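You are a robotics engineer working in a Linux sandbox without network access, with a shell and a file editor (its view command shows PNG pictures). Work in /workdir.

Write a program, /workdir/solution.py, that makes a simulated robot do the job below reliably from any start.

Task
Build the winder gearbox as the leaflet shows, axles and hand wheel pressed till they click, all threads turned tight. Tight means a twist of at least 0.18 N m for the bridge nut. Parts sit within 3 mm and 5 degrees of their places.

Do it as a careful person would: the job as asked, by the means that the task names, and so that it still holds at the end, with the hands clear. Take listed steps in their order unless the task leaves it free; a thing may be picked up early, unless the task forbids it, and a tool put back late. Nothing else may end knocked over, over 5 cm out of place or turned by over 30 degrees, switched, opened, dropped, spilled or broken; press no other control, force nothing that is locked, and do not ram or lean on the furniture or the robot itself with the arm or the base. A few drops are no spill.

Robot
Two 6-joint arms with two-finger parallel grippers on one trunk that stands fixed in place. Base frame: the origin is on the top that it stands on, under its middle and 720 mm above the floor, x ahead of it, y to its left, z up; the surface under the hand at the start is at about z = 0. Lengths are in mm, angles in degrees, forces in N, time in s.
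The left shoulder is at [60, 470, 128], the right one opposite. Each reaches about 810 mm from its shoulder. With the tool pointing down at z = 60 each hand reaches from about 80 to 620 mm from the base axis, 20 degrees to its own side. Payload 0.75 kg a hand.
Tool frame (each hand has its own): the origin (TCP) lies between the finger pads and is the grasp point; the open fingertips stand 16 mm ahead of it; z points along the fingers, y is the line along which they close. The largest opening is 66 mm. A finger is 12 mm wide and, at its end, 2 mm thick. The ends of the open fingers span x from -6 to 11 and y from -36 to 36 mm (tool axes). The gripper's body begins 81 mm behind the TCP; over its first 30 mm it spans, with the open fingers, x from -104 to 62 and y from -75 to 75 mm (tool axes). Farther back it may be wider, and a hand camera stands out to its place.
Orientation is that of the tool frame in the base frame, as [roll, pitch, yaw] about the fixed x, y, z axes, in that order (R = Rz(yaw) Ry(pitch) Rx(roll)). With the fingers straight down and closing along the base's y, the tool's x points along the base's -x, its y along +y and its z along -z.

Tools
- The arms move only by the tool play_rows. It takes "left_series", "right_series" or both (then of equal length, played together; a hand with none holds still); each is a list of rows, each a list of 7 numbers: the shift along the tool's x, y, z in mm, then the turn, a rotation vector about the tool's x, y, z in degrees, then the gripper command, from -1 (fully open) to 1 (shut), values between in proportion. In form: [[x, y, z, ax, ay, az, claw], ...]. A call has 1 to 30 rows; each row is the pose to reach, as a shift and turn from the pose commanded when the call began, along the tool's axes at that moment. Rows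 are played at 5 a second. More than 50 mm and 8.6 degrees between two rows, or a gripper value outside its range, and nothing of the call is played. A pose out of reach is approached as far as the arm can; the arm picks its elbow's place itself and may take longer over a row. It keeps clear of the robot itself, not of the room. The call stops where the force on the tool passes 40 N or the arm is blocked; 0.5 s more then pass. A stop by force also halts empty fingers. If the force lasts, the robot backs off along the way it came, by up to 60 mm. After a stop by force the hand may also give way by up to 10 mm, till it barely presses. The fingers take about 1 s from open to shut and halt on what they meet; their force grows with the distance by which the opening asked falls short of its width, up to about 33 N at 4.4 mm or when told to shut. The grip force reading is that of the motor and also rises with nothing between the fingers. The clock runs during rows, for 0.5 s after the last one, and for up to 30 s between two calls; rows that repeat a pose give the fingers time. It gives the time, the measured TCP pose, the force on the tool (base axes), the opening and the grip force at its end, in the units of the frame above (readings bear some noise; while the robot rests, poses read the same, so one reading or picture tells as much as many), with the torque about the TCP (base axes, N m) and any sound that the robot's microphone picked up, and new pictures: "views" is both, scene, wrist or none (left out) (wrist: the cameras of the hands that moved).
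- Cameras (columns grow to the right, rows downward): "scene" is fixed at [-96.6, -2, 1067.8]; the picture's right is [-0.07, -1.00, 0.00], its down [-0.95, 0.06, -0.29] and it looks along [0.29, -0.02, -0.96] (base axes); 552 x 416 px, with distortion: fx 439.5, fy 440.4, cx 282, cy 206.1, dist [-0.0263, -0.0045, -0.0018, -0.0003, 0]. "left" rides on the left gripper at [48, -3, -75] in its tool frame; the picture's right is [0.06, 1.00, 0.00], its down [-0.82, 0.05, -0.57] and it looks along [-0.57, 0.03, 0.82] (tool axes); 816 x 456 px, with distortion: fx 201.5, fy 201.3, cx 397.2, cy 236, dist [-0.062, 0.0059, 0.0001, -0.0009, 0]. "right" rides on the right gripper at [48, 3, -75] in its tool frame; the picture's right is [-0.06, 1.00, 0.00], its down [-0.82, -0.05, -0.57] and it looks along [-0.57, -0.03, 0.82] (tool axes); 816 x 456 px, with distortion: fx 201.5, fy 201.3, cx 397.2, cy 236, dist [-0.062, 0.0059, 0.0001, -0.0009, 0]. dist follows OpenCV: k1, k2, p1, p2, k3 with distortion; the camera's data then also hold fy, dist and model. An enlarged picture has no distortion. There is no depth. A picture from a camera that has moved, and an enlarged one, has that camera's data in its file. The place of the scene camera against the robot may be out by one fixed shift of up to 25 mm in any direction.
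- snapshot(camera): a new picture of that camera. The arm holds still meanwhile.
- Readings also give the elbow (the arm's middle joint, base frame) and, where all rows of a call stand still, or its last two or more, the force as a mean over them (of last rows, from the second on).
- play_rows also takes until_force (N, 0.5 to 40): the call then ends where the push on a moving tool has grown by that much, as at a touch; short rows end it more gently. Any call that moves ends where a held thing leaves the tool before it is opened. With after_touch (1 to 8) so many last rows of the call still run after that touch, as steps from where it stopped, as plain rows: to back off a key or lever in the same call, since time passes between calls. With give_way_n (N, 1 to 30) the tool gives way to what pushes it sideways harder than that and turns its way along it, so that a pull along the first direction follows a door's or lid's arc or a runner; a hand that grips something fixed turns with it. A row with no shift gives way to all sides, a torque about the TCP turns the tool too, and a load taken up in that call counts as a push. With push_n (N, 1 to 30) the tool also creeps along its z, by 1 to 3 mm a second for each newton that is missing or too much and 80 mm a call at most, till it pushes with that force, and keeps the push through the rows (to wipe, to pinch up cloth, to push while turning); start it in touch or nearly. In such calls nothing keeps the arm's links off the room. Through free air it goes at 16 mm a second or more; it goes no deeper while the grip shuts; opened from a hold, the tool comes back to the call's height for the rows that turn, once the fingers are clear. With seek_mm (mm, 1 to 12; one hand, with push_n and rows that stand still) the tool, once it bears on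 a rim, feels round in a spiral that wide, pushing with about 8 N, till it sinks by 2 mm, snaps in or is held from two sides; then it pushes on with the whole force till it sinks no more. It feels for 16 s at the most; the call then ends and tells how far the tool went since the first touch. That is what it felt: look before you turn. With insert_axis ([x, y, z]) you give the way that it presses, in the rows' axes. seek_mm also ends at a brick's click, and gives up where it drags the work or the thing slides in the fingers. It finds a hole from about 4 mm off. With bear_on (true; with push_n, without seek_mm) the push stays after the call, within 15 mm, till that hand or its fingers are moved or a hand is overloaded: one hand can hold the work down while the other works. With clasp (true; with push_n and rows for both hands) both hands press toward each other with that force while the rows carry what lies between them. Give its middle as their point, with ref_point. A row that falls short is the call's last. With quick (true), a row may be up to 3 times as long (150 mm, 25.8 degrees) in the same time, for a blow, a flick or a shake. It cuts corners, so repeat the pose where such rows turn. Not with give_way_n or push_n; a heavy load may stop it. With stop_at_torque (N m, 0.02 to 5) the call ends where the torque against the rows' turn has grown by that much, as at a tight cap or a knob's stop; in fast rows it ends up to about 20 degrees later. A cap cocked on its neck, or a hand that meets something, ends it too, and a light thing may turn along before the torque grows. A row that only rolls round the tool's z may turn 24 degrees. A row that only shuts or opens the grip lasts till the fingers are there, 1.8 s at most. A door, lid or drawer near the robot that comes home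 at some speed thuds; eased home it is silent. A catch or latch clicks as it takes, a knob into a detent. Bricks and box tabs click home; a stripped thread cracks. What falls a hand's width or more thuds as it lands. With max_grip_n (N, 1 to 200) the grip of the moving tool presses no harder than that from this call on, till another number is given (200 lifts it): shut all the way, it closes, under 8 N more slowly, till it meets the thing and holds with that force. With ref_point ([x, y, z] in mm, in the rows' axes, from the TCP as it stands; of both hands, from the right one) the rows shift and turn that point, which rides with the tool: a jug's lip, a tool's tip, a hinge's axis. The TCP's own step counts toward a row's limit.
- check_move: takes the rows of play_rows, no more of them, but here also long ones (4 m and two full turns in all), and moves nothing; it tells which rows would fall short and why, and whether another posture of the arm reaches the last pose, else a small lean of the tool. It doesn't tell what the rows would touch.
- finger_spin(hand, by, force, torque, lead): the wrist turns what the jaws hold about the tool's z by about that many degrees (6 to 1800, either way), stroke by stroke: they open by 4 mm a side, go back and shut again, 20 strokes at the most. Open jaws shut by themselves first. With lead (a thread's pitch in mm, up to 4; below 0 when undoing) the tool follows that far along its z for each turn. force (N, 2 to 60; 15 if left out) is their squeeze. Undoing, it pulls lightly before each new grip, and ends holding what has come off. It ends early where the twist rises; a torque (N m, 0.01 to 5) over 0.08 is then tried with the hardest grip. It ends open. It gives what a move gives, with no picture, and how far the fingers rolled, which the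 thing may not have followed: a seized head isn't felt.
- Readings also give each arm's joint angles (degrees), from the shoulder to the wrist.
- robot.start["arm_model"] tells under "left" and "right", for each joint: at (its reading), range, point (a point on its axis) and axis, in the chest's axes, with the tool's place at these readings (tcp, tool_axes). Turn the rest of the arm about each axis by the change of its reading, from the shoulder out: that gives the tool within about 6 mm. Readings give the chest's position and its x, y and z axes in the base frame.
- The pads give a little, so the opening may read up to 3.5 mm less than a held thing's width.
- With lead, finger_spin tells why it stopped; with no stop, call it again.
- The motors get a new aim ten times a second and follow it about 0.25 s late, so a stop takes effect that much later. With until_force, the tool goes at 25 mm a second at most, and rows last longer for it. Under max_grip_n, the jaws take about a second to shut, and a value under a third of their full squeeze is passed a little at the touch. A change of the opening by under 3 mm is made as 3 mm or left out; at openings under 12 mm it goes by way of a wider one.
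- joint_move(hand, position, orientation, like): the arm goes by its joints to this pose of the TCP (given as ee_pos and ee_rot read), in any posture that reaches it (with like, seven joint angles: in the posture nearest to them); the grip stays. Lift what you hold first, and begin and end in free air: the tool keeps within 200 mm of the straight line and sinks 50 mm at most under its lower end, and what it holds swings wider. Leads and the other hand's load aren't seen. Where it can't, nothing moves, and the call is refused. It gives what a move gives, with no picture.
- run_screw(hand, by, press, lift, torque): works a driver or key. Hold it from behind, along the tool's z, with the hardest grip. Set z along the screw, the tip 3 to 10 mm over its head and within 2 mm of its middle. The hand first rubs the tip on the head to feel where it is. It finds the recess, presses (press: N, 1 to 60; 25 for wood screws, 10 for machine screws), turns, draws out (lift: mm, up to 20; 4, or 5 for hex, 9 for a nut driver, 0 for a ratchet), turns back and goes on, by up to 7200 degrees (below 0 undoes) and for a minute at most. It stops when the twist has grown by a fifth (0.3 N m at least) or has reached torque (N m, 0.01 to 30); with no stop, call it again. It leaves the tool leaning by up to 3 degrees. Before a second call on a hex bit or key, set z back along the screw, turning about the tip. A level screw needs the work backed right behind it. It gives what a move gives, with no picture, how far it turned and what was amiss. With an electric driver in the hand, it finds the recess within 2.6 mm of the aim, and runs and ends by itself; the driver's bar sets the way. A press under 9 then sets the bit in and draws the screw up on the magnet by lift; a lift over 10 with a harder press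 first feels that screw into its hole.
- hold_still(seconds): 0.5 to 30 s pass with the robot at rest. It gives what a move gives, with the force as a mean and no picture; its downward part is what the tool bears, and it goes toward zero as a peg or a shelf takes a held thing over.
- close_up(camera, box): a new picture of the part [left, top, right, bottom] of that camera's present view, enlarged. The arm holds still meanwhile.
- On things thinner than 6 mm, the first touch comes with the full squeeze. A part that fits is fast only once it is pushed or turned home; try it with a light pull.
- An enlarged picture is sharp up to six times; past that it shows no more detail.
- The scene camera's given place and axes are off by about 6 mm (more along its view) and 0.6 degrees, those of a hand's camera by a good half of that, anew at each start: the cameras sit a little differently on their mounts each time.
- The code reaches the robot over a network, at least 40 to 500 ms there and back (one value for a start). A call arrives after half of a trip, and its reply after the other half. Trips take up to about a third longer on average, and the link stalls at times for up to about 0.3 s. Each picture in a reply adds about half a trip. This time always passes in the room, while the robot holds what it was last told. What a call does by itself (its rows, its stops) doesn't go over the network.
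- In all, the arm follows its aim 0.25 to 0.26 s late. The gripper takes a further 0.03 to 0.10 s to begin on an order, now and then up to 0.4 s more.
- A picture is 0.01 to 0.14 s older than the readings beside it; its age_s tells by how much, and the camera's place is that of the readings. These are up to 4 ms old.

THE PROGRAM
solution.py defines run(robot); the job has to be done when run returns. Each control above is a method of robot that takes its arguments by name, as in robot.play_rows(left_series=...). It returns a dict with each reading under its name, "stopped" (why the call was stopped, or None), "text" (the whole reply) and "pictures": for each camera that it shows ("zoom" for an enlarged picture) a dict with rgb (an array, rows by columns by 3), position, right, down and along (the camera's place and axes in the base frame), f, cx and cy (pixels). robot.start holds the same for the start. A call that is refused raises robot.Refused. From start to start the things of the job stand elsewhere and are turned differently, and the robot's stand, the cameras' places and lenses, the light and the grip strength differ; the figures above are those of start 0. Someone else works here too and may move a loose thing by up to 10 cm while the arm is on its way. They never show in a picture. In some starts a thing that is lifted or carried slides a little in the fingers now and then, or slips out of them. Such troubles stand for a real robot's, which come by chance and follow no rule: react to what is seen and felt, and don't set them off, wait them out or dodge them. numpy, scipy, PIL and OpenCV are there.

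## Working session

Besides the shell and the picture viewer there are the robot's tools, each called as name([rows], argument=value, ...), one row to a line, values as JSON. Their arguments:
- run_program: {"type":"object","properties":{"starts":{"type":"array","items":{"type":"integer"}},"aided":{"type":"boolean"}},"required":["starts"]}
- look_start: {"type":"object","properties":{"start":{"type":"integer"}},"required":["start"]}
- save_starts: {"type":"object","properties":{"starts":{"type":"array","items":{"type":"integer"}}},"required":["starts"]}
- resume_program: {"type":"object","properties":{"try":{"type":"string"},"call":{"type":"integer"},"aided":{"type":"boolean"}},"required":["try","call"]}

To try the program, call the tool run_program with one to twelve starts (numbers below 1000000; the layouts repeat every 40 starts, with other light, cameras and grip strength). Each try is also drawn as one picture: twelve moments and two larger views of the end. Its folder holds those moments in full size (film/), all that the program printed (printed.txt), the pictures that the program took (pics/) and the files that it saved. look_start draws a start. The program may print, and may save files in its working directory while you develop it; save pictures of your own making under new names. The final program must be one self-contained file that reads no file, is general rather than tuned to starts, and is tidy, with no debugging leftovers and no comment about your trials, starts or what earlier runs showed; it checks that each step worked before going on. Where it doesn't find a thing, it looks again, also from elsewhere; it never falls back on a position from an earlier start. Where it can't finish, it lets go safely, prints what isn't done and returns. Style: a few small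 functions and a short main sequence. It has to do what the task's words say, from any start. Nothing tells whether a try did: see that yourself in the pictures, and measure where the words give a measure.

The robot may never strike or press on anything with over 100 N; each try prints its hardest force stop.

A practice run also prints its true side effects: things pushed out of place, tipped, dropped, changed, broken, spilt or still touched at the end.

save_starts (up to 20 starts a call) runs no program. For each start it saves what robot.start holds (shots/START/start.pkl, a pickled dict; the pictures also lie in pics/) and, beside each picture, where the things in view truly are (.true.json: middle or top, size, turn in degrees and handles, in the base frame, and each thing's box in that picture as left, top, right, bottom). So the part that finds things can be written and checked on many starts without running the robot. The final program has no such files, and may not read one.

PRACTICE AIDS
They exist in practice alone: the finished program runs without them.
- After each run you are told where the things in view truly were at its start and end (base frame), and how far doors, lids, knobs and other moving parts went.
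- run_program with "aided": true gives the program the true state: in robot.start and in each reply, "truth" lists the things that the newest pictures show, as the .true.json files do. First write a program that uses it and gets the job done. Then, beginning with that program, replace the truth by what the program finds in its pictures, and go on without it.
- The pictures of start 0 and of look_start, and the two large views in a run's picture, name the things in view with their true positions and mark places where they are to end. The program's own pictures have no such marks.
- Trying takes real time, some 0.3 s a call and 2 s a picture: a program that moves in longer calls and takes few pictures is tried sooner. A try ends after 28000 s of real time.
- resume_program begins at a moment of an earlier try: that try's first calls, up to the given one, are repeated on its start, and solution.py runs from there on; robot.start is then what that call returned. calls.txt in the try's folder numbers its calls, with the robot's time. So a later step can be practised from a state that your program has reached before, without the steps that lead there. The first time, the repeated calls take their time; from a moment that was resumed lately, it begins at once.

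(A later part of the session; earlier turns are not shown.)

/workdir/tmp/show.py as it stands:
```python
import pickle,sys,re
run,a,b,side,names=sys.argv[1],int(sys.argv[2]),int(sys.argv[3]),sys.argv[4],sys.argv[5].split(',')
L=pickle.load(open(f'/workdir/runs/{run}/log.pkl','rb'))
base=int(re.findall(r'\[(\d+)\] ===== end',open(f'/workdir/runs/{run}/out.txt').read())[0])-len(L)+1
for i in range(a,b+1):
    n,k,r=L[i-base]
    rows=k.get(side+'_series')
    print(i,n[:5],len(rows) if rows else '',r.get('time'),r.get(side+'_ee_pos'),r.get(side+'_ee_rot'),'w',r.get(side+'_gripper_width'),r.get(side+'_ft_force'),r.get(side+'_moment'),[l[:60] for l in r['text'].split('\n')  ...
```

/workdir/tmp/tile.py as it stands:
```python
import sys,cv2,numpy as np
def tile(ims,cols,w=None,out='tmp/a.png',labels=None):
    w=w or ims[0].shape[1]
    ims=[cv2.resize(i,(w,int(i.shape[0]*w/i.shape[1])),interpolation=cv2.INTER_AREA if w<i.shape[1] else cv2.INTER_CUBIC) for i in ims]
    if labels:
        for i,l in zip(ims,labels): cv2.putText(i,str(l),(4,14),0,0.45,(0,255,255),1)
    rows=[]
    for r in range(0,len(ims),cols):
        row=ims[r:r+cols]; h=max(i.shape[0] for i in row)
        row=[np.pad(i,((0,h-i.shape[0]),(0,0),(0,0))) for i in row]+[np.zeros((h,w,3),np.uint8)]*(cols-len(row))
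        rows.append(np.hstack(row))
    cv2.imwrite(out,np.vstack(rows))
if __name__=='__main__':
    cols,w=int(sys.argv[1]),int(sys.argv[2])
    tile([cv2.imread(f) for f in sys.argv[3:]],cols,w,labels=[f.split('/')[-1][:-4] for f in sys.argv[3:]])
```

```bash
cd /workdir && cat src/e_cal.py src/f_plan.py src/dev.py src/x_exp.py tmp/full.sh tmp/mk.sh
```

```text
# ---------------------------------------------------------------- calibration

Sight = namedtuple("Sight", "arm q view points uv normal")


def adjust(arms, bed, sights):
    """Fits both arms' faults and the bed's place to what was seen of the bed."""
    doubt, yaw = np.tile([1.8] * 6 + [0.4] * 3 + [0.25] * 3, 2), heading(bed.T[:3, 0])

    def misfit(x):
        B, off = pose((*x[24:26], 0), (0, 0, x[26])), []
        for s in sights:
            camera = s.arm.tool(s.q, x[:12] if s.arm is arms[0] else x[12:24]) @ s.arm.mount
            off.append(((s.view.pixels(carry(B, s.points), camera) - s.uv) * s.normal).sum(1))
        return np.r_[np.concatenate(off), 0.6 * x[:24] / doubt, 0.1 * (x[26] - yaw)]

    count = sum(len(s.uv) for s in sights)
    x = np.r_[arms[0].fault, arms[1].fault, bed.T[:2, 3], yaw]
    x = least_squares(misfit, x, loss=lambda z: lenient(z, count), f_scale=max(0.3, 40 / count), max_nfev=25).x
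    arms[0].fault, arms[1].fault, bed.at = x[:12], x[12:24], pose((*x[24:26], 0), (0, 0, x[26]))
    for s in sights:
        s.view.fingers.at = s.arm.tool(s.q, s.arm.fault)
        s.view.T = s.view.fingers.at @ s.arm.mount


def find_rings(view):
    """The middles of the bed's teal and blue rings, as far as they show, by their x on the bed."""
    inner, ring, outer = (np.exp(-(norm(square(26), axis=2) - radius) ** 2 / 4) for radius in (11, 15.5, 20))
    cells, colours = view.plan(BED_TOP)
    scores = np.minimum(*(resemblance(colours @ (-1, 0.5, 0.5), ring - beside) for beside in (inner, outer)))
    found, rim = {}, circle(15.5, 0)[:, :3]
    for score, place in peaks(cells, scores, 3):
        on, within = np.log(view.sample(view.pixels(np.array([place + rim, place + 0.65 * rim]))))
        red, green, blue = np.median(np.nan_to_num(on - within), axis=0)
        if score > 0.55 and blue - red > 0.2:
            found.setdefault(2 * PITCH * (1 if blue - green > 0.3 * (blue - red) else -1), place)
    P('rings', list(found))
    return found


def find_bed(bench):
    """Places the bed roughly, by its two rings."""
    rings = {}
    for view in bench.tour():
        rings.update(find_rings(view))
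        if len(rings) == 2:
            teal, blue = (rings[x] for x in sorted(rings))
            bench.bed.at = pose((teal + blue) / 2 * [1, 1, 0], (0, 0, heading(blue - teal)))
            return
    raise Trouble("the bed is not to be seen")


def calibrate(bench):
    """Looks at the bed from many postures to learn where the hands truly are."""
    bed, sights = bench.bed, []
    for arm in bench.arms:
        arm.fault = np.zeros(12)
    find_bed(bench)
    for arm in bench.arms:
        bench.make_way(arm)
        for back, height, roll, lean in ((70, 200, 0, 0), (40, 150, 70, 0), (40, 150, -70, 0), (160, 130, 0, 25),
                                         (0, 210, 140 * arm.side, 0)):
            away = (bed.place - SHOULDER * [1, arm.side, 0]) * [1, 1, 0]
            place = bed.place - unit(away) * max(back, norm(away) - 500) + UP * height
            place[0] = min(place[0], 330)
            arm.travel(downward(place, heading(away) + 180 + roll, lean), rest=4)
            if not arm.fingers_seen:
                arm.find_fingers()
            view = arm.look(bed.cage(25))
            rings = find_rings(view)
            if rings:
                points, seen = np.repeat([[(x, 0, BED_TOP) for x in rings], list(rings.values())], 2, axis=1)
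                scale = norm(seen[0] - view.T[:3, 3]) / view.f[0]
                sights.append(Sight(arm, arm.q, view, points, view.pixels(seen), np.tile(np.eye(2), (len(rings), 1)) * scale))
                adjust(bench.arms, bed, sights)
    for reach in (2.5, 1.5, 1.0, 0.7) if sights else ():
        for i, s in enumerate(sights):
            edges = s.view.outline([bed], bench.things)
            sights[i] = Sight(*s[:3], carry(inv(bed.T), edges[:, :3]), *trace(s.view, edges, reach))
        adjust(bench.arms, bed, sights)
    P('calibrated', np.array([support(s.view, [bed]) for s in sights]), bench.arms[0].fault[:6], bench.arms[1].fault[:6], untwist(bed.T))
    if any(sum(s.arm is arm and support(s.view, [bed]) > 0.3 for s in sights) < 3 for arm in bench.arms):
        raise Trouble("the hands' pictures of the bed do not agree")
    bench.calibrated = True


# ---------------------------------------------------------------- room for the hand

Grip = namedtuple("Grip", "height width")
GRIPS = {"axle": Grip(27, 6), "short spacer": Grip(4, 13), "medium spacer": Grip(10, 13),
         "long spacer": Grip(18, 13), "pillar": Grip(36, 13), "input gear": Grip(52, 14),
         "double gear": Grip(11.5, 27), "output gear": Grip(13, 30.6), "bridge": Grip(1, 30),
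         "nut": Grip(6.5, 26), "hand wheel": Grip(7, 42)}
CLEAR = 95.0  # whatever is carried this high passes over everything
HAND_BOXES = np.array([[(-35, -75, -111), (30, 75, -81)], [(-120, -25, -140), (-60, 25, -88)],
                       [(30, -25, -110), (62, 25, -68)], [(-45, -40, -240), (45, 40, -111)]], float)
HAND_CORNERS = np.array([np.where((i & 1, i & 2, i & 4), *box) for box in HAND_BOXES for i in range(8)])
STANDS = (0, 40, 270, 300), (0, 24, 57, 300)  # heights, and how far the stands at the back lean away there
TRUNK = np.vstack([circle(45, z) for z in (20, 60, 100, 130)] + [circle(22, z, -z / 4) for z in range(80, 400, 20)]
                  + [circle(radius, z) + np.r_[SHOULDER * [1, side, 0], 0, 0, 0] for side in (1, -1)
                     for radius, z in ((110, 10), (110, 50), (110, 88), (85, 88), (55, 130), (55, 180))])[:, :3]


def hand_at(point, yaw, lean=0):
    """The tool's pose with the fingertips at this point."""
    return downward(point, yaw, lean) @ pose(-TIP)


def strain(T, side):
    """How awkward this pose is for an arm; infinite out of reach."""
    span = norm(wrist_of(T, side))
    if span > 592:
        return np.inf
    q = joints_for(T, side)
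    if abs(q[5]) > 160 or abs(q[0]) > 150 or not 15 < q[4] < 122:
        return np.inf
    return (q[5] / 110) ** 2 + (max(0, span - 555) / 25) ** 2


def clearance(T, opening, points, backdrop):
    """How near the hand comes to these points and to the leaning backdrop on its way down to T."""
    p = carry(inv(T), points - UP * np.arange(0, 60, 12)[:, None, None])
    boxes = [np.maximum(low - p, p - high).max(-1).min() for low, high in HAND_BOXES]
    x, _, z = carry(T, HAND_CORNERS).T
    return min(Fingers(opening).gap(p).min(), *boxes, (backdrop + np.interp(z, *STANDS) - x).min())


def crowding(room):
    return max(0, 14 - room) ** 2 / 20 + 30 * (room < 0)


def stance(bench, arm, foot, grip, lean, yaws, part, *obstacles):
    """The cost and yaw of the best way for this arm to take this grip on what stands at `foot`."""
    if norm(foot - SHOULDER * [1, arm.side, 0]) > 570 + 4 * abs(lean):
        return np.inf, 0
    points = np.vstack([TRUNK, *obstacles] + [carry(thing.T, thing.shape.rims[::3, :3]) for thing in bench.others(part)
                                              if norm((thing.place - foot)[:2]) > 5 and not isinstance(thing.shape, Plate)])
    points = np.vstack([points[norm((points - foot)[:, :2], axis=1) < 260], -999 * UP])
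    options = [(np.inf, 0)]
    for yaw in yaws:
        low, high = (hand_at((*foot[:2], z + grip.height), yaw, lean) for z in (foot[2], CLEAR))
        cost = max(strain(low, arm.side), strain(high, arm.side))
        if cost < min(options)[0]:
            room = clearance(low, grip.width + 12, points, bench.backdrop + 20 * (part.name == "bridge"))
            options.append((cost + crowding(room), yaw))
    return min(options)


ALL_ROUND = range(0, 360, 15)
Move = namedtuple("Move", "cost arm lean pick_yaw place_yaw goal")


def best_move(bench, part, start, goal, leans):
    """The handiest way for one arm to bring a part from one pose to another."""
    best, ways = Move(np.inf, *[None] * 5), [(ALL_ROUND, ALL_ROUND)]
    if part.name == "bridge":
        ways = [[[heading(T[:3, 0]) + flip] for T in (start, goal)] for flip in (0, 180)]
    for lean, arm, yaws in product(leans, bench.arms, ways):
        cost, chosen = abs(lean) / 6, []
        for T, choice in zip((start, goal), yaws):
            if cost < best.cost:
                extra, yaw = stance(bench, arm, T[:3, 3], GRIPS[part.name], lean, choice, part)
                cost, chosen = cost + extra, chosen + [yaw]
        if cost < best.cost:
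            best = Move(cost, arm, lean, *chosen, goal)
    return best


LEANS = 0, 8, -8, 16, -16, 24, -24


def stops(bench, part):
    """Where a part may be set down on its way: an axle in a free hole, anything else on the bare table."""
    if part.name == "axle":
        holes = [bench.bed.T @ shift(i * PITCH, 0, AXLE_FOOT) for i in range(-2, 3)]
        return [T for T in holes if all(norm(T[:3, 3] - thing.place) > 5 for thing in bench.things)]
    spots = np.array(list(product(range(95, 320, 20), range(-300, 301, 25), [2])), float)
    room = np.min([thing.gap(spots + UP * thing.place[2]) for thing in bench.others(part) + bench.rests], axis=0)
    spots = sorted(spots[room > part.shape.half[0] + 16], key=lambda spot: norm(abs(spot) - SHOULDER * [1, -1, 0]))
    return [shift(x, y, 0) for x, y, _ in spots[:40]]


def next_move(bench, part, goal, straight):
    """The move to the goal, or to a stop on the way there if two moves are handier than one."""
    last_leans = [0] if part.name == "nut" else LEANS
    best = best_move(bench, part, part.T, goal, last_leans)
    least = best.cost - {"hand wheel": 1, "bridge": 99}.get(part.name, 3)
    for stop in stops(bench, part) if least > 0 and not (straight and least < np.inf) else ():
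        second = best_move(bench, part, stop, goal, last_leans[:2])
        if second.cost < least and norm((stop - goal)[:3, 3]) > 5:
            first = best_move(bench, part, part.T, stop, LEANS)
            if first.cost + second.cost < least:
                best, least = first, first.cost + second.cost
    if best.cost == np.inf:
        raise Trouble(f"the {part.name} is out of reach")
    return best


SIDE_LEAN, PINCH_HEIGHT, STANDBY, GEAR_LIFT = 65, 21, 30, 38
HAND_POINTS = np.vstack([list(product(*np.linspace(*box, 5).T)) for box in HAND_BOXES]
                        + [list(product((-28, 28), (-32, 32), (-50, -65)))])
Team = namedtuple("Team", "cost pincher yaw lift")


def beside(foot, yaw, back=0):
    """The hand's pose from the side, so far short of pinching an axle that stands at `foot`."""
    return hand_at(foot + UP * PINCH_HEIGHT + spin(2, yaw)[:3, 0] * (back - 2), yaw, SIDE_LEAN)


def team_up(bench, axle, wheel):
    """The handiest way for one hand to pinch an axle from the side while the other holds its gear up by the wheel."""
    low = np.vstack([TRUNK] + [carry(thing.T, thing.shape.rims[:, :3]) for thing in bench.things + bench.rests
                               if thing.name in ("rack", "rest", "pillar")])
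    best = Team(np.inf, None, None, None)
    for (pincher, lifter), flank, slant in product((bench.arms, bench.arms[::-1]), (1, -1), range(-10, 41, 10)):
        yaw = heading(bench.bed.T[:3, 0]) + flank * (90 + slant)
        poses = [beside(axle.place, yaw, back) for back in (0, STANDBY)]
        cost = max(strain(T, pincher.side) for T in poses) + abs(slant - 15) / 15
        if cost < best.cost:
            elbow, wrist = (frame[:3, 3] for frame in links(joints_for(poses[1], pincher.side), pincher.side)[2:4])
            room = min(*(clearance(T, 14, low, bench.backdrop + 10) for T in poses),
                       norm(np.linspace(elbow, wrist, 12)[:, None] - TRUNK, axis=2).min() - 35)
            cost += crowding(room)
        for lean in range(-40, 41, 10) if cost < best.cost else ():
            extra, turn = stance(bench, lifter, wheel.place + UP * GEAR_LIFT, GRIPS[wheel.name], lean, ALL_ROUND, wheel,
                                 carry(poses[0], HAND_POINTS))
            if cost + extra + abs(lean) / 20 < best.cost:
                best = Team(cost + extra + abs(lean) / 20, pincher, yaw, Move(extra, lifter, lean, turn, turn, None))
                best_room = room, slant
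    if best.cost == np.inf:
        raise Trouble("the hands do not reach the axle under the input gear")
    P('team', best.cost, best.pincher.name, wrap(best.yaw), best_room, best.lift[2:4])
    return best


import pickle, os, time, traceback
np.set_printoptions(suppress=True, linewidth=200, precision=2)
LOG = []; OUT = []; BASE = [0]
class Rec:
    def __init__(s, robot): s.r = robot; s.start = robot.start; s.Refused = robot.Refused; s.last = robot.start; LOG.append(('start', {}, robot.start))
    def __getattr__(s, n):
        def f(**k):
            try: r = getattr(s.r, n)(**k)
            except Exception as e: P('REFUSED', n, str(e)[:200]); raise
            LOG.append((n, k, r))
            if 'left_ee_pos' in r: s.last = r
            if r.get('stopped'): P('STOP', r['stopped'][:200])
            for l in r['text'].split('\n'):
                if l.startswith('heard'): P(l)
            return r
        return f
def N(): return len(LOG) - 1 + BASE[0]
def P(*a): OUT.append('[%d] ' % N() + ' '.join(('%.2f' % x if isinstance(x, (float, np.floating)) else str(x)) for x in a))
VIEWS = []
def save():
    for n, k, r in LOG: r.pop('pictures', None) if n != 'start' else None
    pickle.dump(LOG, open('log.pkl', 'wb')); open('out.txt', 'w').write('\n'.join(OUT) + '\n'); pickle.dump(VIEWS, open('views.pkl', 'wb'))
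def mark(v, pts, name, im=None, col=(0, 0, 255)):
    if im is None: im = (255 * ((v.rgb[..., ::-1] - 8) / 255) ** 0.7).astype(np.uint8).copy()
    for u in v.pixels(pts[:, :3]): cv2.circle(im, (int(u[0] * 8), int(u[1] * 8)), 7, col, -1, cv2.LINE_AA, 3)
    cv2.imwrite('m%03d_%s.jpg' % (N(), name), im); return im
def say(A, tag):
    r = A.robot.last; extra = [l for l in r['text'].split('\n') if not l.startswith(('left_', 'right_', 'chest', 'time', 'left joints', 'right joints', 'stops so', 'stopped'))]
    P(tag, 't', r['time'], 'at', A.T[:3, 3], 'F', A.reading('ft_force'), 'M', A.reading('moment'), 'w', A.width, '|', (r['stopped'] or '')[:110], extra or '')
def tip(tag, f):
    P(tag, untwist(inv(f.bench.bed.T @ f.seat) @ f.part.T)[:5], 'F', f.arm.reading('ft_force'), 'w', f.arm.width)
def dump(bench):
    idx = lambda b: None if b is None else ('arm', b.side) if isinstance(b, Arm) else bench.things.index(b)
    return dict(arms=[{n: np.copy(getattr(a, n)) if n in ('fault', 'mount') else getattr(a, n) for n in a.__dict__ if n not in ('robot', 'readings')} for a in bench.arms],
                things=[(t.name, t.at.copy(), idx(t.base), {k: v for k, v in ((k, tuple(v) if isinstance(v, tuple) else v) for k, v in t.__dict__.items()) if k not in ('name', 'at', 'base', 'shape')}) for t in bench.things],
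                other={k: tuple(v) if isinstance(v, tuple) else [t.at for t in v] if k == 'rests' else v for k, v in bench.__dict__.items() if k not in ('arms', 'bed', 'rack', 'things')})
def checkpoint(bench, tag=''):
    pickle.dump(dump(bench), open('s%03d.pkl' % N(), 'wb')); P('=====', tag, 't', bench.arms[0].readings['time']); open('out.txt', 'w').write('\n'.join(OUT) + '\n')
def restore(bench, st):
    arms = bench.arms
    for a, d in zip(arms, st['arms']):
        if 'snaps' in d: d['clicks'] = d.pop('snaps') - d.get('pops', 0)
        a.__dict__.update(d)
    things = [Thing(n, at) for n, at, *_ in st['things']]
    for t, (_, _, b, extra) in zip(things, st['things']):
        t.base = None if b is None else things[b] if isinstance(b, int) else arms[b[1] < 0]; t.__dict__.update(extra); t.step = t.step and Step(*t.step)
    for t, (*_, extra) in zip(things, st['things']):
        if 'place_yaw' in extra: t.stance = t.place_yaw, t.lean
        if 'tight' not in extra: t.tight = bool(t.step)
    st['other'].pop('slack_nuts', 0)
    bench.bed, bench.rack = things[:2]; bench.things = things; bench.__dict__.update(st['other']); bench.rests = [Thing('rest', T) for T in bench.rests]; bench.last = Step(*st['other'].get('last', LEAFLET[0])); return bench
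BENCH = [None]
def begin(robot, run=None, call=0):
    rb = Rec(robot); BASE[0] = call; bench = BENCH[0] = Bench(rb)
    if run: restore(bench, pickle.load(open(f'/workdir/runs/{run}/s{call:03d}.pkl', 'rb')))
    return rb, bench.arms, bench
_fit, _look = fit, Arm.look
def fit(view, T, edges, *a):
    F, share = _fit(view, T, edges, *a); import sys; who = sys._getframe(1).f_code.co_name
    if who != 'fitted': P('  fit', who, len(edges), share, untwist(inv(T) @ F)[[0, 1, 2, 5]])
    if len(edges) and who != 'fitted': mark(view, moved(F @ inv(T), edges), who)
    return F, share
def look(self, points=None):
    v = _look(self, points); import sys
    VIEWS.append(dict(n=N(), who=sys._getframe(1).f_code.co_name, side=self.side, T=v.T, tool=self.T, q=self.q, width=self.width, f=v.f, centre=v.centre, state=dump(BENCH[0]) if BENCH[0] else None, truth=LOG[-1][2].get('truth'))); return v
Arm.look = look
def guarded(f):
    def run(robot):
        try: f(robot)
        except Exception: P(traceback.format_exc()[-900:])
        finally:
            if BENCH[0]: checkpoint(BENCH[0], 'end')
            save()
    return run
GL=[]; _glide=Arm.glide
def glide(self, T, step=10, rest=2, **o):
    q0=self.q; c0=self.command; goal=self.aim(T)
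    try: _glide(self, T, step, rest, **o)
    finally: GL.append(dict(n=N(), side=self.side, q0=q0, c0=c0, goal=goal, c=self.command, q=self.q, step=step, rest=rest, F=self.reading('ft_force'))); pickle.dump(GL, open('gl.pkl','wb'))
Arm.glide=glide
LIMIT = 7
def snap(bench, arm, part, m=25, tag='done'):
    v = arm.look(part.cage(m)); mark(v, v.outline([part], bench.things), tag); return v
def truths(*names):
    for t in LOG[-1][2].get('truth') or []:
        if any(n in t['name'] for n in names): P('   truth', t['name'], t['centre'], t['size'], 'yaw', t['yaw'], 'tilt', t['tilt'], t.get('foot_top_z'))
cd /workdir; sh tmp/mk.sh <<'EOF'
@guarded
def run(robot):
    rb, arms, bench = begin(robot)
    main(bench)
EOF
cd /workdir; cat src/[a-w]_*.py src/dev.py src/x_exp.py - > solution.py
```

```bash
cd /workdir && awk -F'[][]' '$2>=470 && $2<=700' runs/086_start24/out.txt | grep -v "  centre\|  bear\|  fit\|  bed " | cut -c1-190 | head -150
```

```text
[472] seated 0.67
[472] ===== Step(name='double gear', x=-36.35, z=16, entry=70) t 1446.90
[472] move double gear [ 316.96 -318.59    0.  ] 0.01 right (0, 210, 255) True
[474] unhindered 6 0
[479] gripped 25.20 [-0.73 -0.24 12.65]
[481] ===== held t 1463.30
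[484] held 0.70 0.65 [ 0.01 -0.06 -0.18] [-0.04 -0.22  0.92]
[486] enter [-0.89  0.33 47.46  0.11  2.02] F [-2.8, -5.3, -0.7] w 25.20
[487] heard: pop
[487] down [-0.36 -0.11  6.26  0.1  -0.26] F [-1.7, -3.1, 21.2] w 25.20
[489] again [-0.01  0.28 -0.37  0.06 -0.01] F [0.1, 0.4, 7.1] w 25.20
[493] seated 0.58
[493] ===== click t 1486.70
[493] press axle -36.35 right 240
[495] leaning [0. 0. 0.]
[508] click False 26.44 [-0.6, -1.8, 27.3] [-0.57 -0.46 -0.47]
[508] pushed [0.68 0.27 0.48]
[510] press axle 0.00 right 240
[512] leaning [0. 0. 0.]
[530] click False 27.18 [0.1, 0.0, 30.7] [-1.91  0.86 -0.57]
[530] pushed [0.21 2.08 0.58]
[531] heard: pop
[532] press axle 0.00 right 240
[534] leaning [-0.4  0.  -0. ]
[540] heard: snap
[540] click True 10.38 [-0.6, -4.0, 9.6] [-0.29 -0.69 -0.62]
[540] pushed [ 0.73 -0.1   0.64]
[542] press axle 36.35 right 240
[544] leaning [0.4 0.4 0. ]
[559] click False 28.85 [0.2, 0.4, 33.8] [ 0.84  0.41 -0.36]
[559] pushed [-0.77 -0.53  0.35]
[561] press axle 72.70 right 240
[563] leaning [0.4 0.4 0. ]
[574] click False 28.25 [0.5, 0.0, 31.2] [ 1.05  0.23 -0.32]
[574] pushed [-0.73 -0.8   0.31]
[575] heard: pop
[576] press axle 72.70 right 240
[578] leaning [0.4 0.4 0. ]
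[584] heard: snap
[584] click True 9.24 [-2.6, -2.9, 10.9] [ 0.26 -0.23 -0.31]
[584] pushed [ 0.06 -0.34  0.31]
[586] TROUBLE loose
[586] ===== Step(name='double gear', x=0, z=25, entry=70) t 1630.30
[586] move double gear [ 177.52 -598.83    0.  ] 0.66 right (0, 210, 240) True
[588] unhindered 6 0
[593] gripped 25.60 [ 0.33  1.28 11.38]
[595] ===== held t 1648.80
[598] held 0.71 0.66 [ 0.02 -0.07 -0.37] [-0.34 -0.17  0.94]
[608] heard: pop
[608] enter [-0.62 -0.47 38.68 -0.14  1.5 ] F [-1.0, -2.7, 1.2] w 25.60
[609] down [ 0.09 -0.21 -0.84 -0.11  0.08] F [0.8, 2.3, 10.9] w 25.60
[613] seated 0.73
[613] ===== click t 1681.80
[613] press axle 0.00 right 240
[615] leaning [ 1.2 -0.4  0. ]
[625] heard: snap
[625] click True 11.92 [0.7, 1.9, 17.2] [ 1.59  1.06 -0.48]
[625] pushed [-1.72 -0.85  0.47]
[627] ===== Step(name='double gear', x=36.35, z=34, entry=70) t 1704.80
[627] move double gear [ 203.77 -439.51    0.  ] 1.78 right (0, 195, 240) True
[629] unhindered 6 0
[633] TROUBLE the right arm does not reach
[661] found rack 0.52 [388.99 151.79   0.  ] 91.30
[661] found bridge 0.58 [393.19 -94.96  12.  ] -86.00
[661] found double gear 0.32 [ 203.35 -439.54    0.  ] 0.00
[661] found output gear 0.45 [ 386.02 -591.96    0.  ] 11.25
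[661] found hand wheel 0.51 [ 334.17 -498.95    0.  ] 0.00
[661] found pillar 0.51 [240.01 101.19   0.  ] 0.00
[661] found pillar 0.39 [300.66 212.91   0.  ] 0.00
[661] found nut 0.58 [317.95 -74.12   0.  ] 22.50
[661] found nut 0.57 [167.15 175.58   0.  ] 22.50
[661] ===== Step(name='double gear', x=36.35, z=34, entry=70) t 1770.90
[661] move double gear [ 203.35 -439.54    0.  ] 1.78 right (0, 195, 240) True
[663] unhindered 6 0
[668] gripped 26.40 [-0.46 -0.51 10.22]
[670] ===== held t 1802.50
[673] held 0.75 0.68 [ 0.02 -0.08 -0.04] [-0.33 -0.18  0.94]
[680] heard: pop
[680] enter [-1.32 -0.47 29.64 -0.13  1.99] F [-1.7, -1.8, 2.2] w 26.40
[681] down [-0.73  0.21 -0.71 -0.19  0.37] F [1.1, 0.1, 6.9] w 26.40
[685] seated 0.77
[685] ===== click t 1827.70
[685] press axle 36.35 right 240
[687] leaning [-0.4 -0.8 -0. ]
[692] heard: snap
[692] click True 9.28 [-1.5, -1.6, 10.2] [-0.07 -0.36 -0.55]
[692] pushed [ 0.34 -0.11  0.56]
[694] ===== Step(name='output gear', x=72.7, z=43, entry=70) t 1843.70
[694] move output gear [ 386.02 -591.96    0.  ] 1.38 right (0, 30, 240) True
[697] unhindered 6 0
```

```bash
cd /workdir && awk -F'[][]' '$2>=960' runs/086_start24/out.txt | grep -v "  centre\|  bear\|  fit" | cut -c1-220 | head -150; ls runs/086_start24 | tail -40
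```

```text
[960] turned 755.46 [-1.73  1.05 -0.53] [0.3, -0.9, -0.1] 0.19
[966] turned 1055.30 [-1.42  0.85  0.4 ] [0.4, 1.6, 0.6] 0.10
[972] turned 1355.20 [-1.89  0.36  1.59] [2.5, 4.0, 0.1] 0.09
[978] turned 1654.87 [-1.81  0.07  1.91] [-0.7, -0.6, 0.8] 0.10
[984] turned 1954.43 [-1.01 -0.39  3.06] [1.4, 1.9, 2.8] 0.16
[991] turned 2174.66 [-0.63  0.25  3.79] [-1.3, -0.9, -0.2] 0.36
[992] tight 2174.66 0.41 [0.15 0.07 0.2  0.19 0.1  0.09 0.1  0.16] [-0.63  0.25  3.78]
[996]   bed 0.81
[996] seated 0.82
[996] ===== Step(name='hand wheel', x=-72.7, z=75, entry=83) t 2548.90
[996] move hand wheel [ 334.17 -498.95    0.  ] 0.13 right (0, 135, 240) True
[998] unhindered 6 0
[1003] gripped 40.80 [-2.74  1.02  6.13]
[1005] ===== held t 2566.50
[1008] held 0.82 0.80 [-0.   -0.08 -0.02] [-0.06 -0.18  0.03]
[1008]   bed 0.90
[1010] held 0.81 0.81 [ 0.   -0.07 -0.  ] [-0.02 -0.01  0.04]
[1010]   bed 0.89
[1012] drop [-0.08 -0.19 11.16 -0.4  -0.31] F [-0.4, 1.3, -1.2] w 40.80
[1017]   bed 0.77
[1017] seated 0.86
[1017] ===== click t 2586.70
[1017] press hand wheel -72.70 right 240
[1019]   bed 0.83
[1019] leaning [0. 0. 0.]
[1033] heard: snap
[1033] click True 25.28 [0.7, 0.3, 29.2] [ 1.6   3.22 -0.22]
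[1033] pushed [0.42 0.22 0.35]
[1035] team 6.03 right 179.52 (np.float64(15.728810431907448), -10) (40, 45)
[1039]   bed 0.73
[1039] RES side tip [  4.62 -25.98  64.91] w 12.80 gear 2
[1041]   bed 0.76
[1041] RES side tip [  6.11 -24.93  30.62] w 12.80 gear 2
[1052]   bed 0.63
[1052] RES side tip [  0.99 -16.16  27.23] w 12.80 gear 35
[1055]   bed 0.59
[1055] RES side tip [ 2.1  -5.01 26.69] w 12.80 gear 32
[1057]   bed 0.57
[1057] RES side tip [-0.42  2.03 27.  ] w 12.80 gear 30
[1060] RES 3 0 [-0.01  0.03 -0.09  0.23 -0.07 -0.16] [ 0.27  0.02 -0.56] [0.9, -2.8, 3.0] 4.40
[1061] RES 3 3 [ 0.02  0.01 -0.07  0.24 -0.07 -0.11] [ 0.47  0.11 -0.56] [2.6, 0.2, 1.3] 4.40
[1062] RES 3 -3 [-0.04 -0.03 -0.01  0.19 -0.11 -0.1 ] [ 0.07  0.32 -0.46] [-3.2, -0.7, 1.2] 4.40
[1063] RES 3 0 [-0.04 -0.02 -0.03  0.2  -0.1  -0.11] [ 0.07  0.22 -0.46] [0.2, -2.4, 2.5] 4.40
[1064] RES 6 0 [-0.04  0.01 -0.06  0.2  -0.11 -0.11] [ 0.07  0.12 -0.56] [0.1, -2.5, 6.1] 4.40
[1065] RES 9 0 [-0.03  0.05 -0.11  0.29 -0.04 -0.1 ] [ 0.19  0.25 -0.66] [1.1, -2.0, 8.0] 4.40
[1066] heard: snap
[1066] RES 12 0 [-0.1   0.14 -0.09  0.32 -0.27 -0.02] [ 0.02  0.33 -2.  ] [1.0, -1.8, 10.6] 4.40
[1070] heard: pop
[1071]   bed 0.39
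[1071] RES side tip [  4.28 -11.55  28.34] w 12.80 gear 13
[1071] RES round False False
[1077] STOP stopped in row 4 (left hand): the held thing left the tool; the commanded pose is now the measured one
[1081]   bed 0.53
[1081] RES side tip [ 0.58 -6.32 30.45] w 12.40 gear 23
[1081] TROUBLE stopped in row 4 (left hand): the held thing left the tool; the commanded pose is now the measured one
[1085] heard: thud
[1110] found rack 0.66 [391.39 148.44   0.  ] -88.70
[1110] ===== click t 2778.00
[1110] press hand wheel -71.66 right 255
[1112]   bed 0.32
[1112] leaning [0. 0. 0.]
[1125] click False 30.82 [1.1, 2.8, 36.5] [ 1.19  3.03 -1.04]
[1125] pushed [ 0.81 -0.37  1.18]
[1127] team 14.33 right 180.00 (np.float64(0.8800791648551538), -10) (30, 45)
[1131]   bed 0.61
[1131] RES side tip [ 12.91 -26.95  67.14] w 12.80 gear 7
[1133]   bed 0.69
[1133] RES side tip [  4.42 -25.5   32.64] w 12.80 gear 8
[1144]   bed 0.67
[1144] RES side tip [  5.04 -16.17  25.63] w 12.80 gear 7
[1150]   bed 0.71
[1150] RES side tip [  2.81 -28.73  28.63] w 12.80 gear 7
[1150] RES round False False
[1160]   bed 0.67
[1160] RES side tip [  3.55 -16.22  26.46] w 12.80 gear 7
[1164]   bed 0.72
[1164] RES side tip [  3.3  -28.31  26.91] w 12.80 gear 7
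[1164] RES round False False
[1174]   bed 0.69
[1174] RES side tip [  4.17 -16.34  26.65] w 12.80 gear 7
[1179]   bed 0.70
[1179] RES side tip [  2.46 -28.17  26.96] w 12.80 gear 7
[1179] RES round False False
[1189]   bed 0.70
[1189] RES side tip [  3.73 -16.45  25.76] w 12.80 gear 7
[1194]   bed 0.67
[1194] RES side tip [  2.86 -29.45  27.99] w 12.80 gear 7
[1194] RES round False False
[1204]   bed 0.68
[1204] RES side tip [  4.55 -16.78  25.99] w 12.80 gear 6
[1209]   bed 0.71
[1209] RES side tip [  3.75 -28.16  27.03] w 12.80 gear 22
[1209] RES round False False
[1219]   bed 0.68
[1219] RES side tip [  4.   -15.13  26.16] w 12.80 gear 6
[1225]   bed 0.69
[1225] RES side tip [  3.54 -27.94  27.78] w 12.80 gear 7
[1225] RES round False False
[1235]   bed 0.69
[1235] RES side tip [  3.77 -16.4   27.11] w 12.80 gear 7
[1239]   bed 0.71
[1239] RES side tip [  2.87 -28.13  26.83] w 12.80 gear 23
[1239] RES round False False
[1249]   bed 0.69
[1249] RES side tip [  3.38 -16.72  26.53] w 12.80 gear 7
[1253]   bed 0.70
[1253] RES side tip [  3.22 -28.23  27.35] w 12.80 gear 7
[1253] RES round False False
[1257] press axle -36.35 right 90
[1261]   bed 0.39
[1261] leaning [0. 0. 0.]
[1274] click False 29.38 [-1.6, -5.3, 29.8] [-0.35 -1.22 -1.08]
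[1274] pushed [-1.2  -0.33  1.1 ]
[1276] press axle 0.00 right 240
[1279]   bed 0.84
[1279] leaning [0.4 0.  0. ]
[1293] click False 26.10 [0.0, -1.8, 30.1] [ 0.48 -0.77 -1.05]
[1293] pushed [ 0.42 -0.8   1.06]
[1295] press axle 36.35 right 255
[1297]   bed 0.86
[1297] leaning [0.4 0.  0. ]
[1310] click False 27.44 [0.0, 3.4, 31.8] [ 1.42 -0.65 -1.3 ]
[1310] pushed [ 0.24 -1.53  1.32]
[1312] press axle 72.70 right 240
[1314]   bed 0.78
[1314] leaning [0.4 0.  0. ]
[1330] click False 26.39 [-2.4, -6.3, 26.4] [-0.42 -1.53 -1.33]
[1330] pushed [ 1.51 -0.4   1.37]
[1332] TROUBLE loose
[1336] TROUBLE undone ['clicking every axle and the hand wheel home', 'meshing the input gear']
[1336] ===== end t 3241.50
s289.pkl
s310.pkl
s338.pkl
s351.pkl
s364.pkl
s373.pkl
s383.pkl
s396.pkl
s426.pkl
s437.pkl
s452.pkl
s461.pkl
s472.pkl
s481.pkl
s493.pkl
s586.pkl
s595.pkl
s613.pkl
s627.pkl
s661.pkl
s670.pkl
s685.pkl
s694.pkl
s704.pkl
s719.pkl
s730.pkl
s741.pkl
s759.pkl
s787.pkl
s811.pkl
s820.pkl
s834.pkl
s843.pkl
s855.pkl
s906.pkl
s937.pkl
s946.pkl
s996.pkl
solution.py
views.pkl
```

```bash
cd /workdir && ls runs/086_start24/m10[5-8]* runs/086_start24/m11[2-4]* && python3 tmp/tile.py 3 640 runs/086_start24/m1052_side.jpg runs/086_start24/m1057_side.jpg runs/086_start24/m1071_side.jpg runs/086_start24/m1081_side.jpg runs/086_start24/m1133_side.jpg runs/086_start24/m1144_side.jpg; python3 tmp/show.py 086_start24 1056 1086 right input "hand wheel" bed 2>&1 | cut -c1-260 | head -60
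```

```text
runs/086_start24/m1052_see_bed.jpg
runs/086_start24/m1052_side.jpg
runs/086_start24/m1055_see_bed.jpg
runs/086_start24/m1055_side.jpg
runs/086_start24/m1057_see_bed.jpg
runs/086_start24/m1057_side.jpg
runs/086_start24/m1071_see_bed.jpg
runs/086_start24/m1071_side.jpg
runs/086_start24/m1073_settle.jpg
runs/086_start24/m1075_settle.jpg
runs/086_start24/m1081_see_bed.jpg
runs/086_start24/m1081_side.jpg
runs/086_start24/m1131_see_bed.jpg
runs/086_start24/m1131_side.jpg
runs/086_start24/m1133_see_bed.jpg
runs/086_start24/m1133_side.jpg
runs/086_start24/m1136_settle.jpg
runs/086_start24/m1138_settle.jpg
runs/086_start24/m1144_see_bed.jpg
runs/086_start24/m1144_side.jpg
1056 play_ 5 2666.2 [197.0, -91.2, 36.9] [-173.1, 65.2, -167.7] w 12.8 [-1.4, 4.9, -4.8] [0.08, -0.02, -0.2]  [('t gear', [218.0, -105.0, 85.0], 0)]
1057 close  None None None w None None None  [('t gear', [217.0, -105.0, 85.0], 0)]
1058 play_ 3 2669.9 [197.4, -91.0, 37.6] [-173.0, 65.4, -167.4] w 4.4 [-2.1, 4.8, 0.1] [-0.07, 0.06, 0.1]  [('t gear', [218.0, -105.0, 85.0], 1)]
1059 play_  2672.0 [197.5, -91.1, 37.7] [-173.0, 65.4, -167.4] w 4.4 [-1.4, 3.9, 0.0] [-0.08, -0.03, -0.09]  [('t gear', [218.0, -105.0, 81.0], 1)]
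1060 play_ 3 2673.5 [197.3, -91.1, 37.2] [-172.9, 65.2, -167.4] w 4.4 [0.9, -2.8, 3.0] [0.12, -0.12, 0.03]  [('t gear', [219.0, -105.0, 81.0], 0)]
1061 play_ 3 2675.0 [197.1, -91.2, 37.2] [-173.0, 65.2, -167.5] w 4.4 [2.6, 0.2, 1.3] [0.02, -0.19, 0.08]  [('t gear', [219.0, -105.0, 81.0], 0)]
1062 play_ 3 2676.4 [197.5, -91.4, 37.3] [-173.0, 65.2, -167.5] w 4.4 [-3.2, -0.7, 1.2] [0.08, -0.08, -0.21]  [('t gear', [218.0, -105.0, 81.0], 1)]
1063 play_ 3 2677.9 [197.5, -91.3, 37.3] [-173.0, 65.2, -167.5] w 4.4 [0.2, -2.4, 2.5] [0.04, 0.08, 0.0]  [('t gear', [218.0, -105.0, 81.0], 1)]
1064 play_ 3 2679.4 [197.5, -91.2, 37.2] [-173.0, 65.2, -167.5] w 4.4 [0.1, -2.5, 6.1] [-0.06, -0.05, 0.0]  [('t gear', [218.0, -105.0, 81.0], 1)]
1065 play_ 3 2680.9 [197.4, -91.3, 37.1] [-173.0, 65.2, -167.6] w 4.4 [1.1, -2.0, 8.0] [-0.04, -0.09, 0.19]  [('t gear', [218.0, -105.0, 81.0], 1)]
1066 play_ 3 2682.3 [197.6, -91.4, 35.8] [-173.1, 65.0, -167.7] w 4.4 [1.0, -1.8, 10.6] [-0.07, -0.15, 0.08] ['heard: snap'] [('t gear', [218.0, -105.0, 80.0], 1)]
1067 play_ 2 2683.6 [197.6, -91.3, 35.8] [-173.1, 65.1, -167.7] w 4.4 [-0.1, -0.8, 0.3] [0.02, -0.17, -0.03]  [('t gear', [218.0, -105.0, 80.0], 1)]
1068 play_  2684.8 [197.6, -91.3, 35.8] [-173.1, 65.0, -167.7] w 4.4 [-0.7, -0.5, -0.1] [0.03, -0.16, -0.03]  [('t gear', [218.0, -105.0, 80.0], 1)]
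1069 play_ 2 2686.2 [197.3, -90.9, 35.7] [-173.3, 65.0, -167.8] w 13.2 [-0.1, -0.4, -1.0] [0.06, -0.1, 0.03]  [('t gear', [219.0, -105.0, 76.0], 1)]
1070 play_ 11 2689.3 [170.5, -88.8, 38.3] [-174.6, 65.5, -169.2] w 12.8 [5.8, -2.1, 3.4] [-0.01, 0.09, 0.3] ['heard: pop'] [('t gear', [199.0, -105.0, 70.0], 1)]
1071 close  None None None w None None None  [('t gear', [199.0, -105.0, 70.0], 1)]
1072 play_  2693.2 [170.5, -88.8, 38.3] [-174.7, 65.5, -169.3] w 12.8 [5.2, -2.2, 2.9] [-0.04, 0.09, 0.31]  [('t gear', [198.0, -105.0, 70.0], 1)]
1073 close  None None None w None None None  [('t gear', [198.0, -105.0, 70.0], 1)]
1074 play_  2696.0 [170.5, -88.7, 38.3] [-174.7, 65.5, -169.4] w 12.8 [5.2, -1.7, 4.3] [-0.05, 0.06, 0.28]  [('t gear', [198.0, -105.0, 70.0], 1)]
1075 close  None None None w None None None  [('t gear', [198.0, -105.0, 70.0], 1)]
1076 play_  2698.9 [170.4, -88.7, 38.3] [-174.7, 65.5, -169.5] w 12.8 [3.9, -1.6, 2.7] [-0.05, 0.09, 0.27]  [('t gear', [198.0, -105.0, 70.0], 2)]
1077 play_  2702.4 [170.2, -88.7, 38.2] [-174.9, 65.5, -169.7] w 12.4 [-0.4, -0.6, 1.2] [-0.02, -0.12, 0.02] ['stopped in row 4 (left hand): the held thing left the tool; '] [('t gear', [198.0, -105.0, 70.0], 2)]
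1078 play_  2705.3 [170.2, -88.7, 38.1] [-175.0, 65.5, -169.8] w 12.4 [0.3, -0.3, 0.4] [-0.04, -0.16, 0.06]  [('t gear', [198.0, -105.0, 70.0], 2)]
1079 play_ 2 2706.5 [170.2, -88.7, 38.1] [-175.0, 65.5, -169.8] w 12.4 [0.6, -0.1, -0.3] [-0.04, -0.11, 0.07]  [('t gear', [198.0, -105.0, 70.0], 2)]
1080 play_ 7 2708.8 [168.2, -87.4, 40.4] [-174.1, 65.8, -170.1] w 12.4 [6.8, -7.3, 3.0] [0.19, 0.12, 0.15]  [('t gear', [196.0, -105.0, 73.0], 1)]
1081 close  None None None w None None None  [('t gear', [196.0, -105.0, 73.0], 1)]
1082 play_  2712.6 [168.0, -87.2, 40.4] [-174.1, 65.8, -170.2] w 12.4 [6.0, -5.9, 1.5] [0.16, 0.11, 0.18]  [('t gear', [196.0, -105.0, 73.0], 1)]
1083 play_  2714.5 [159.0, -84.6, 40.1] [-173.4, 65.6, -168.1] w 13.6 [2.4, -6.8, 3.6] [-0.02, -0.04, 0.1]  [('t gear', [198.0, -103.0, 57.0], 1)]
1084 play_ 3 2716.2 [158.8, -84.7, 39.9] [-173.4, 65.5, -168.2] w 25.2 [1.4, -4.3, 2.9] [-0.07, 0.02, 0.17]  [('t gear', [198.0, -103.0, 57.0], 1)]
1085 play_ 9 2718.8 [163.8, -84.3, 169.4] [-173.8, 66.0, -169.3] w 25.2 [0.3, 0.6, -4.8] [0.14, 0.29, 0.07] ['heard: thud'] [('t gear', [204.0, -82.0, 67.0], 7)]
1086 play_ 30 2725.7 [283.9, -379.8, 217.7] [-158.9, 5.7, -179.5] w 25.2 [5.2, 5.6, 3.0] [-0.1, 0.03, -0.12]  [('t gear', [206.0, -82.0, 56.0], 9)]
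```

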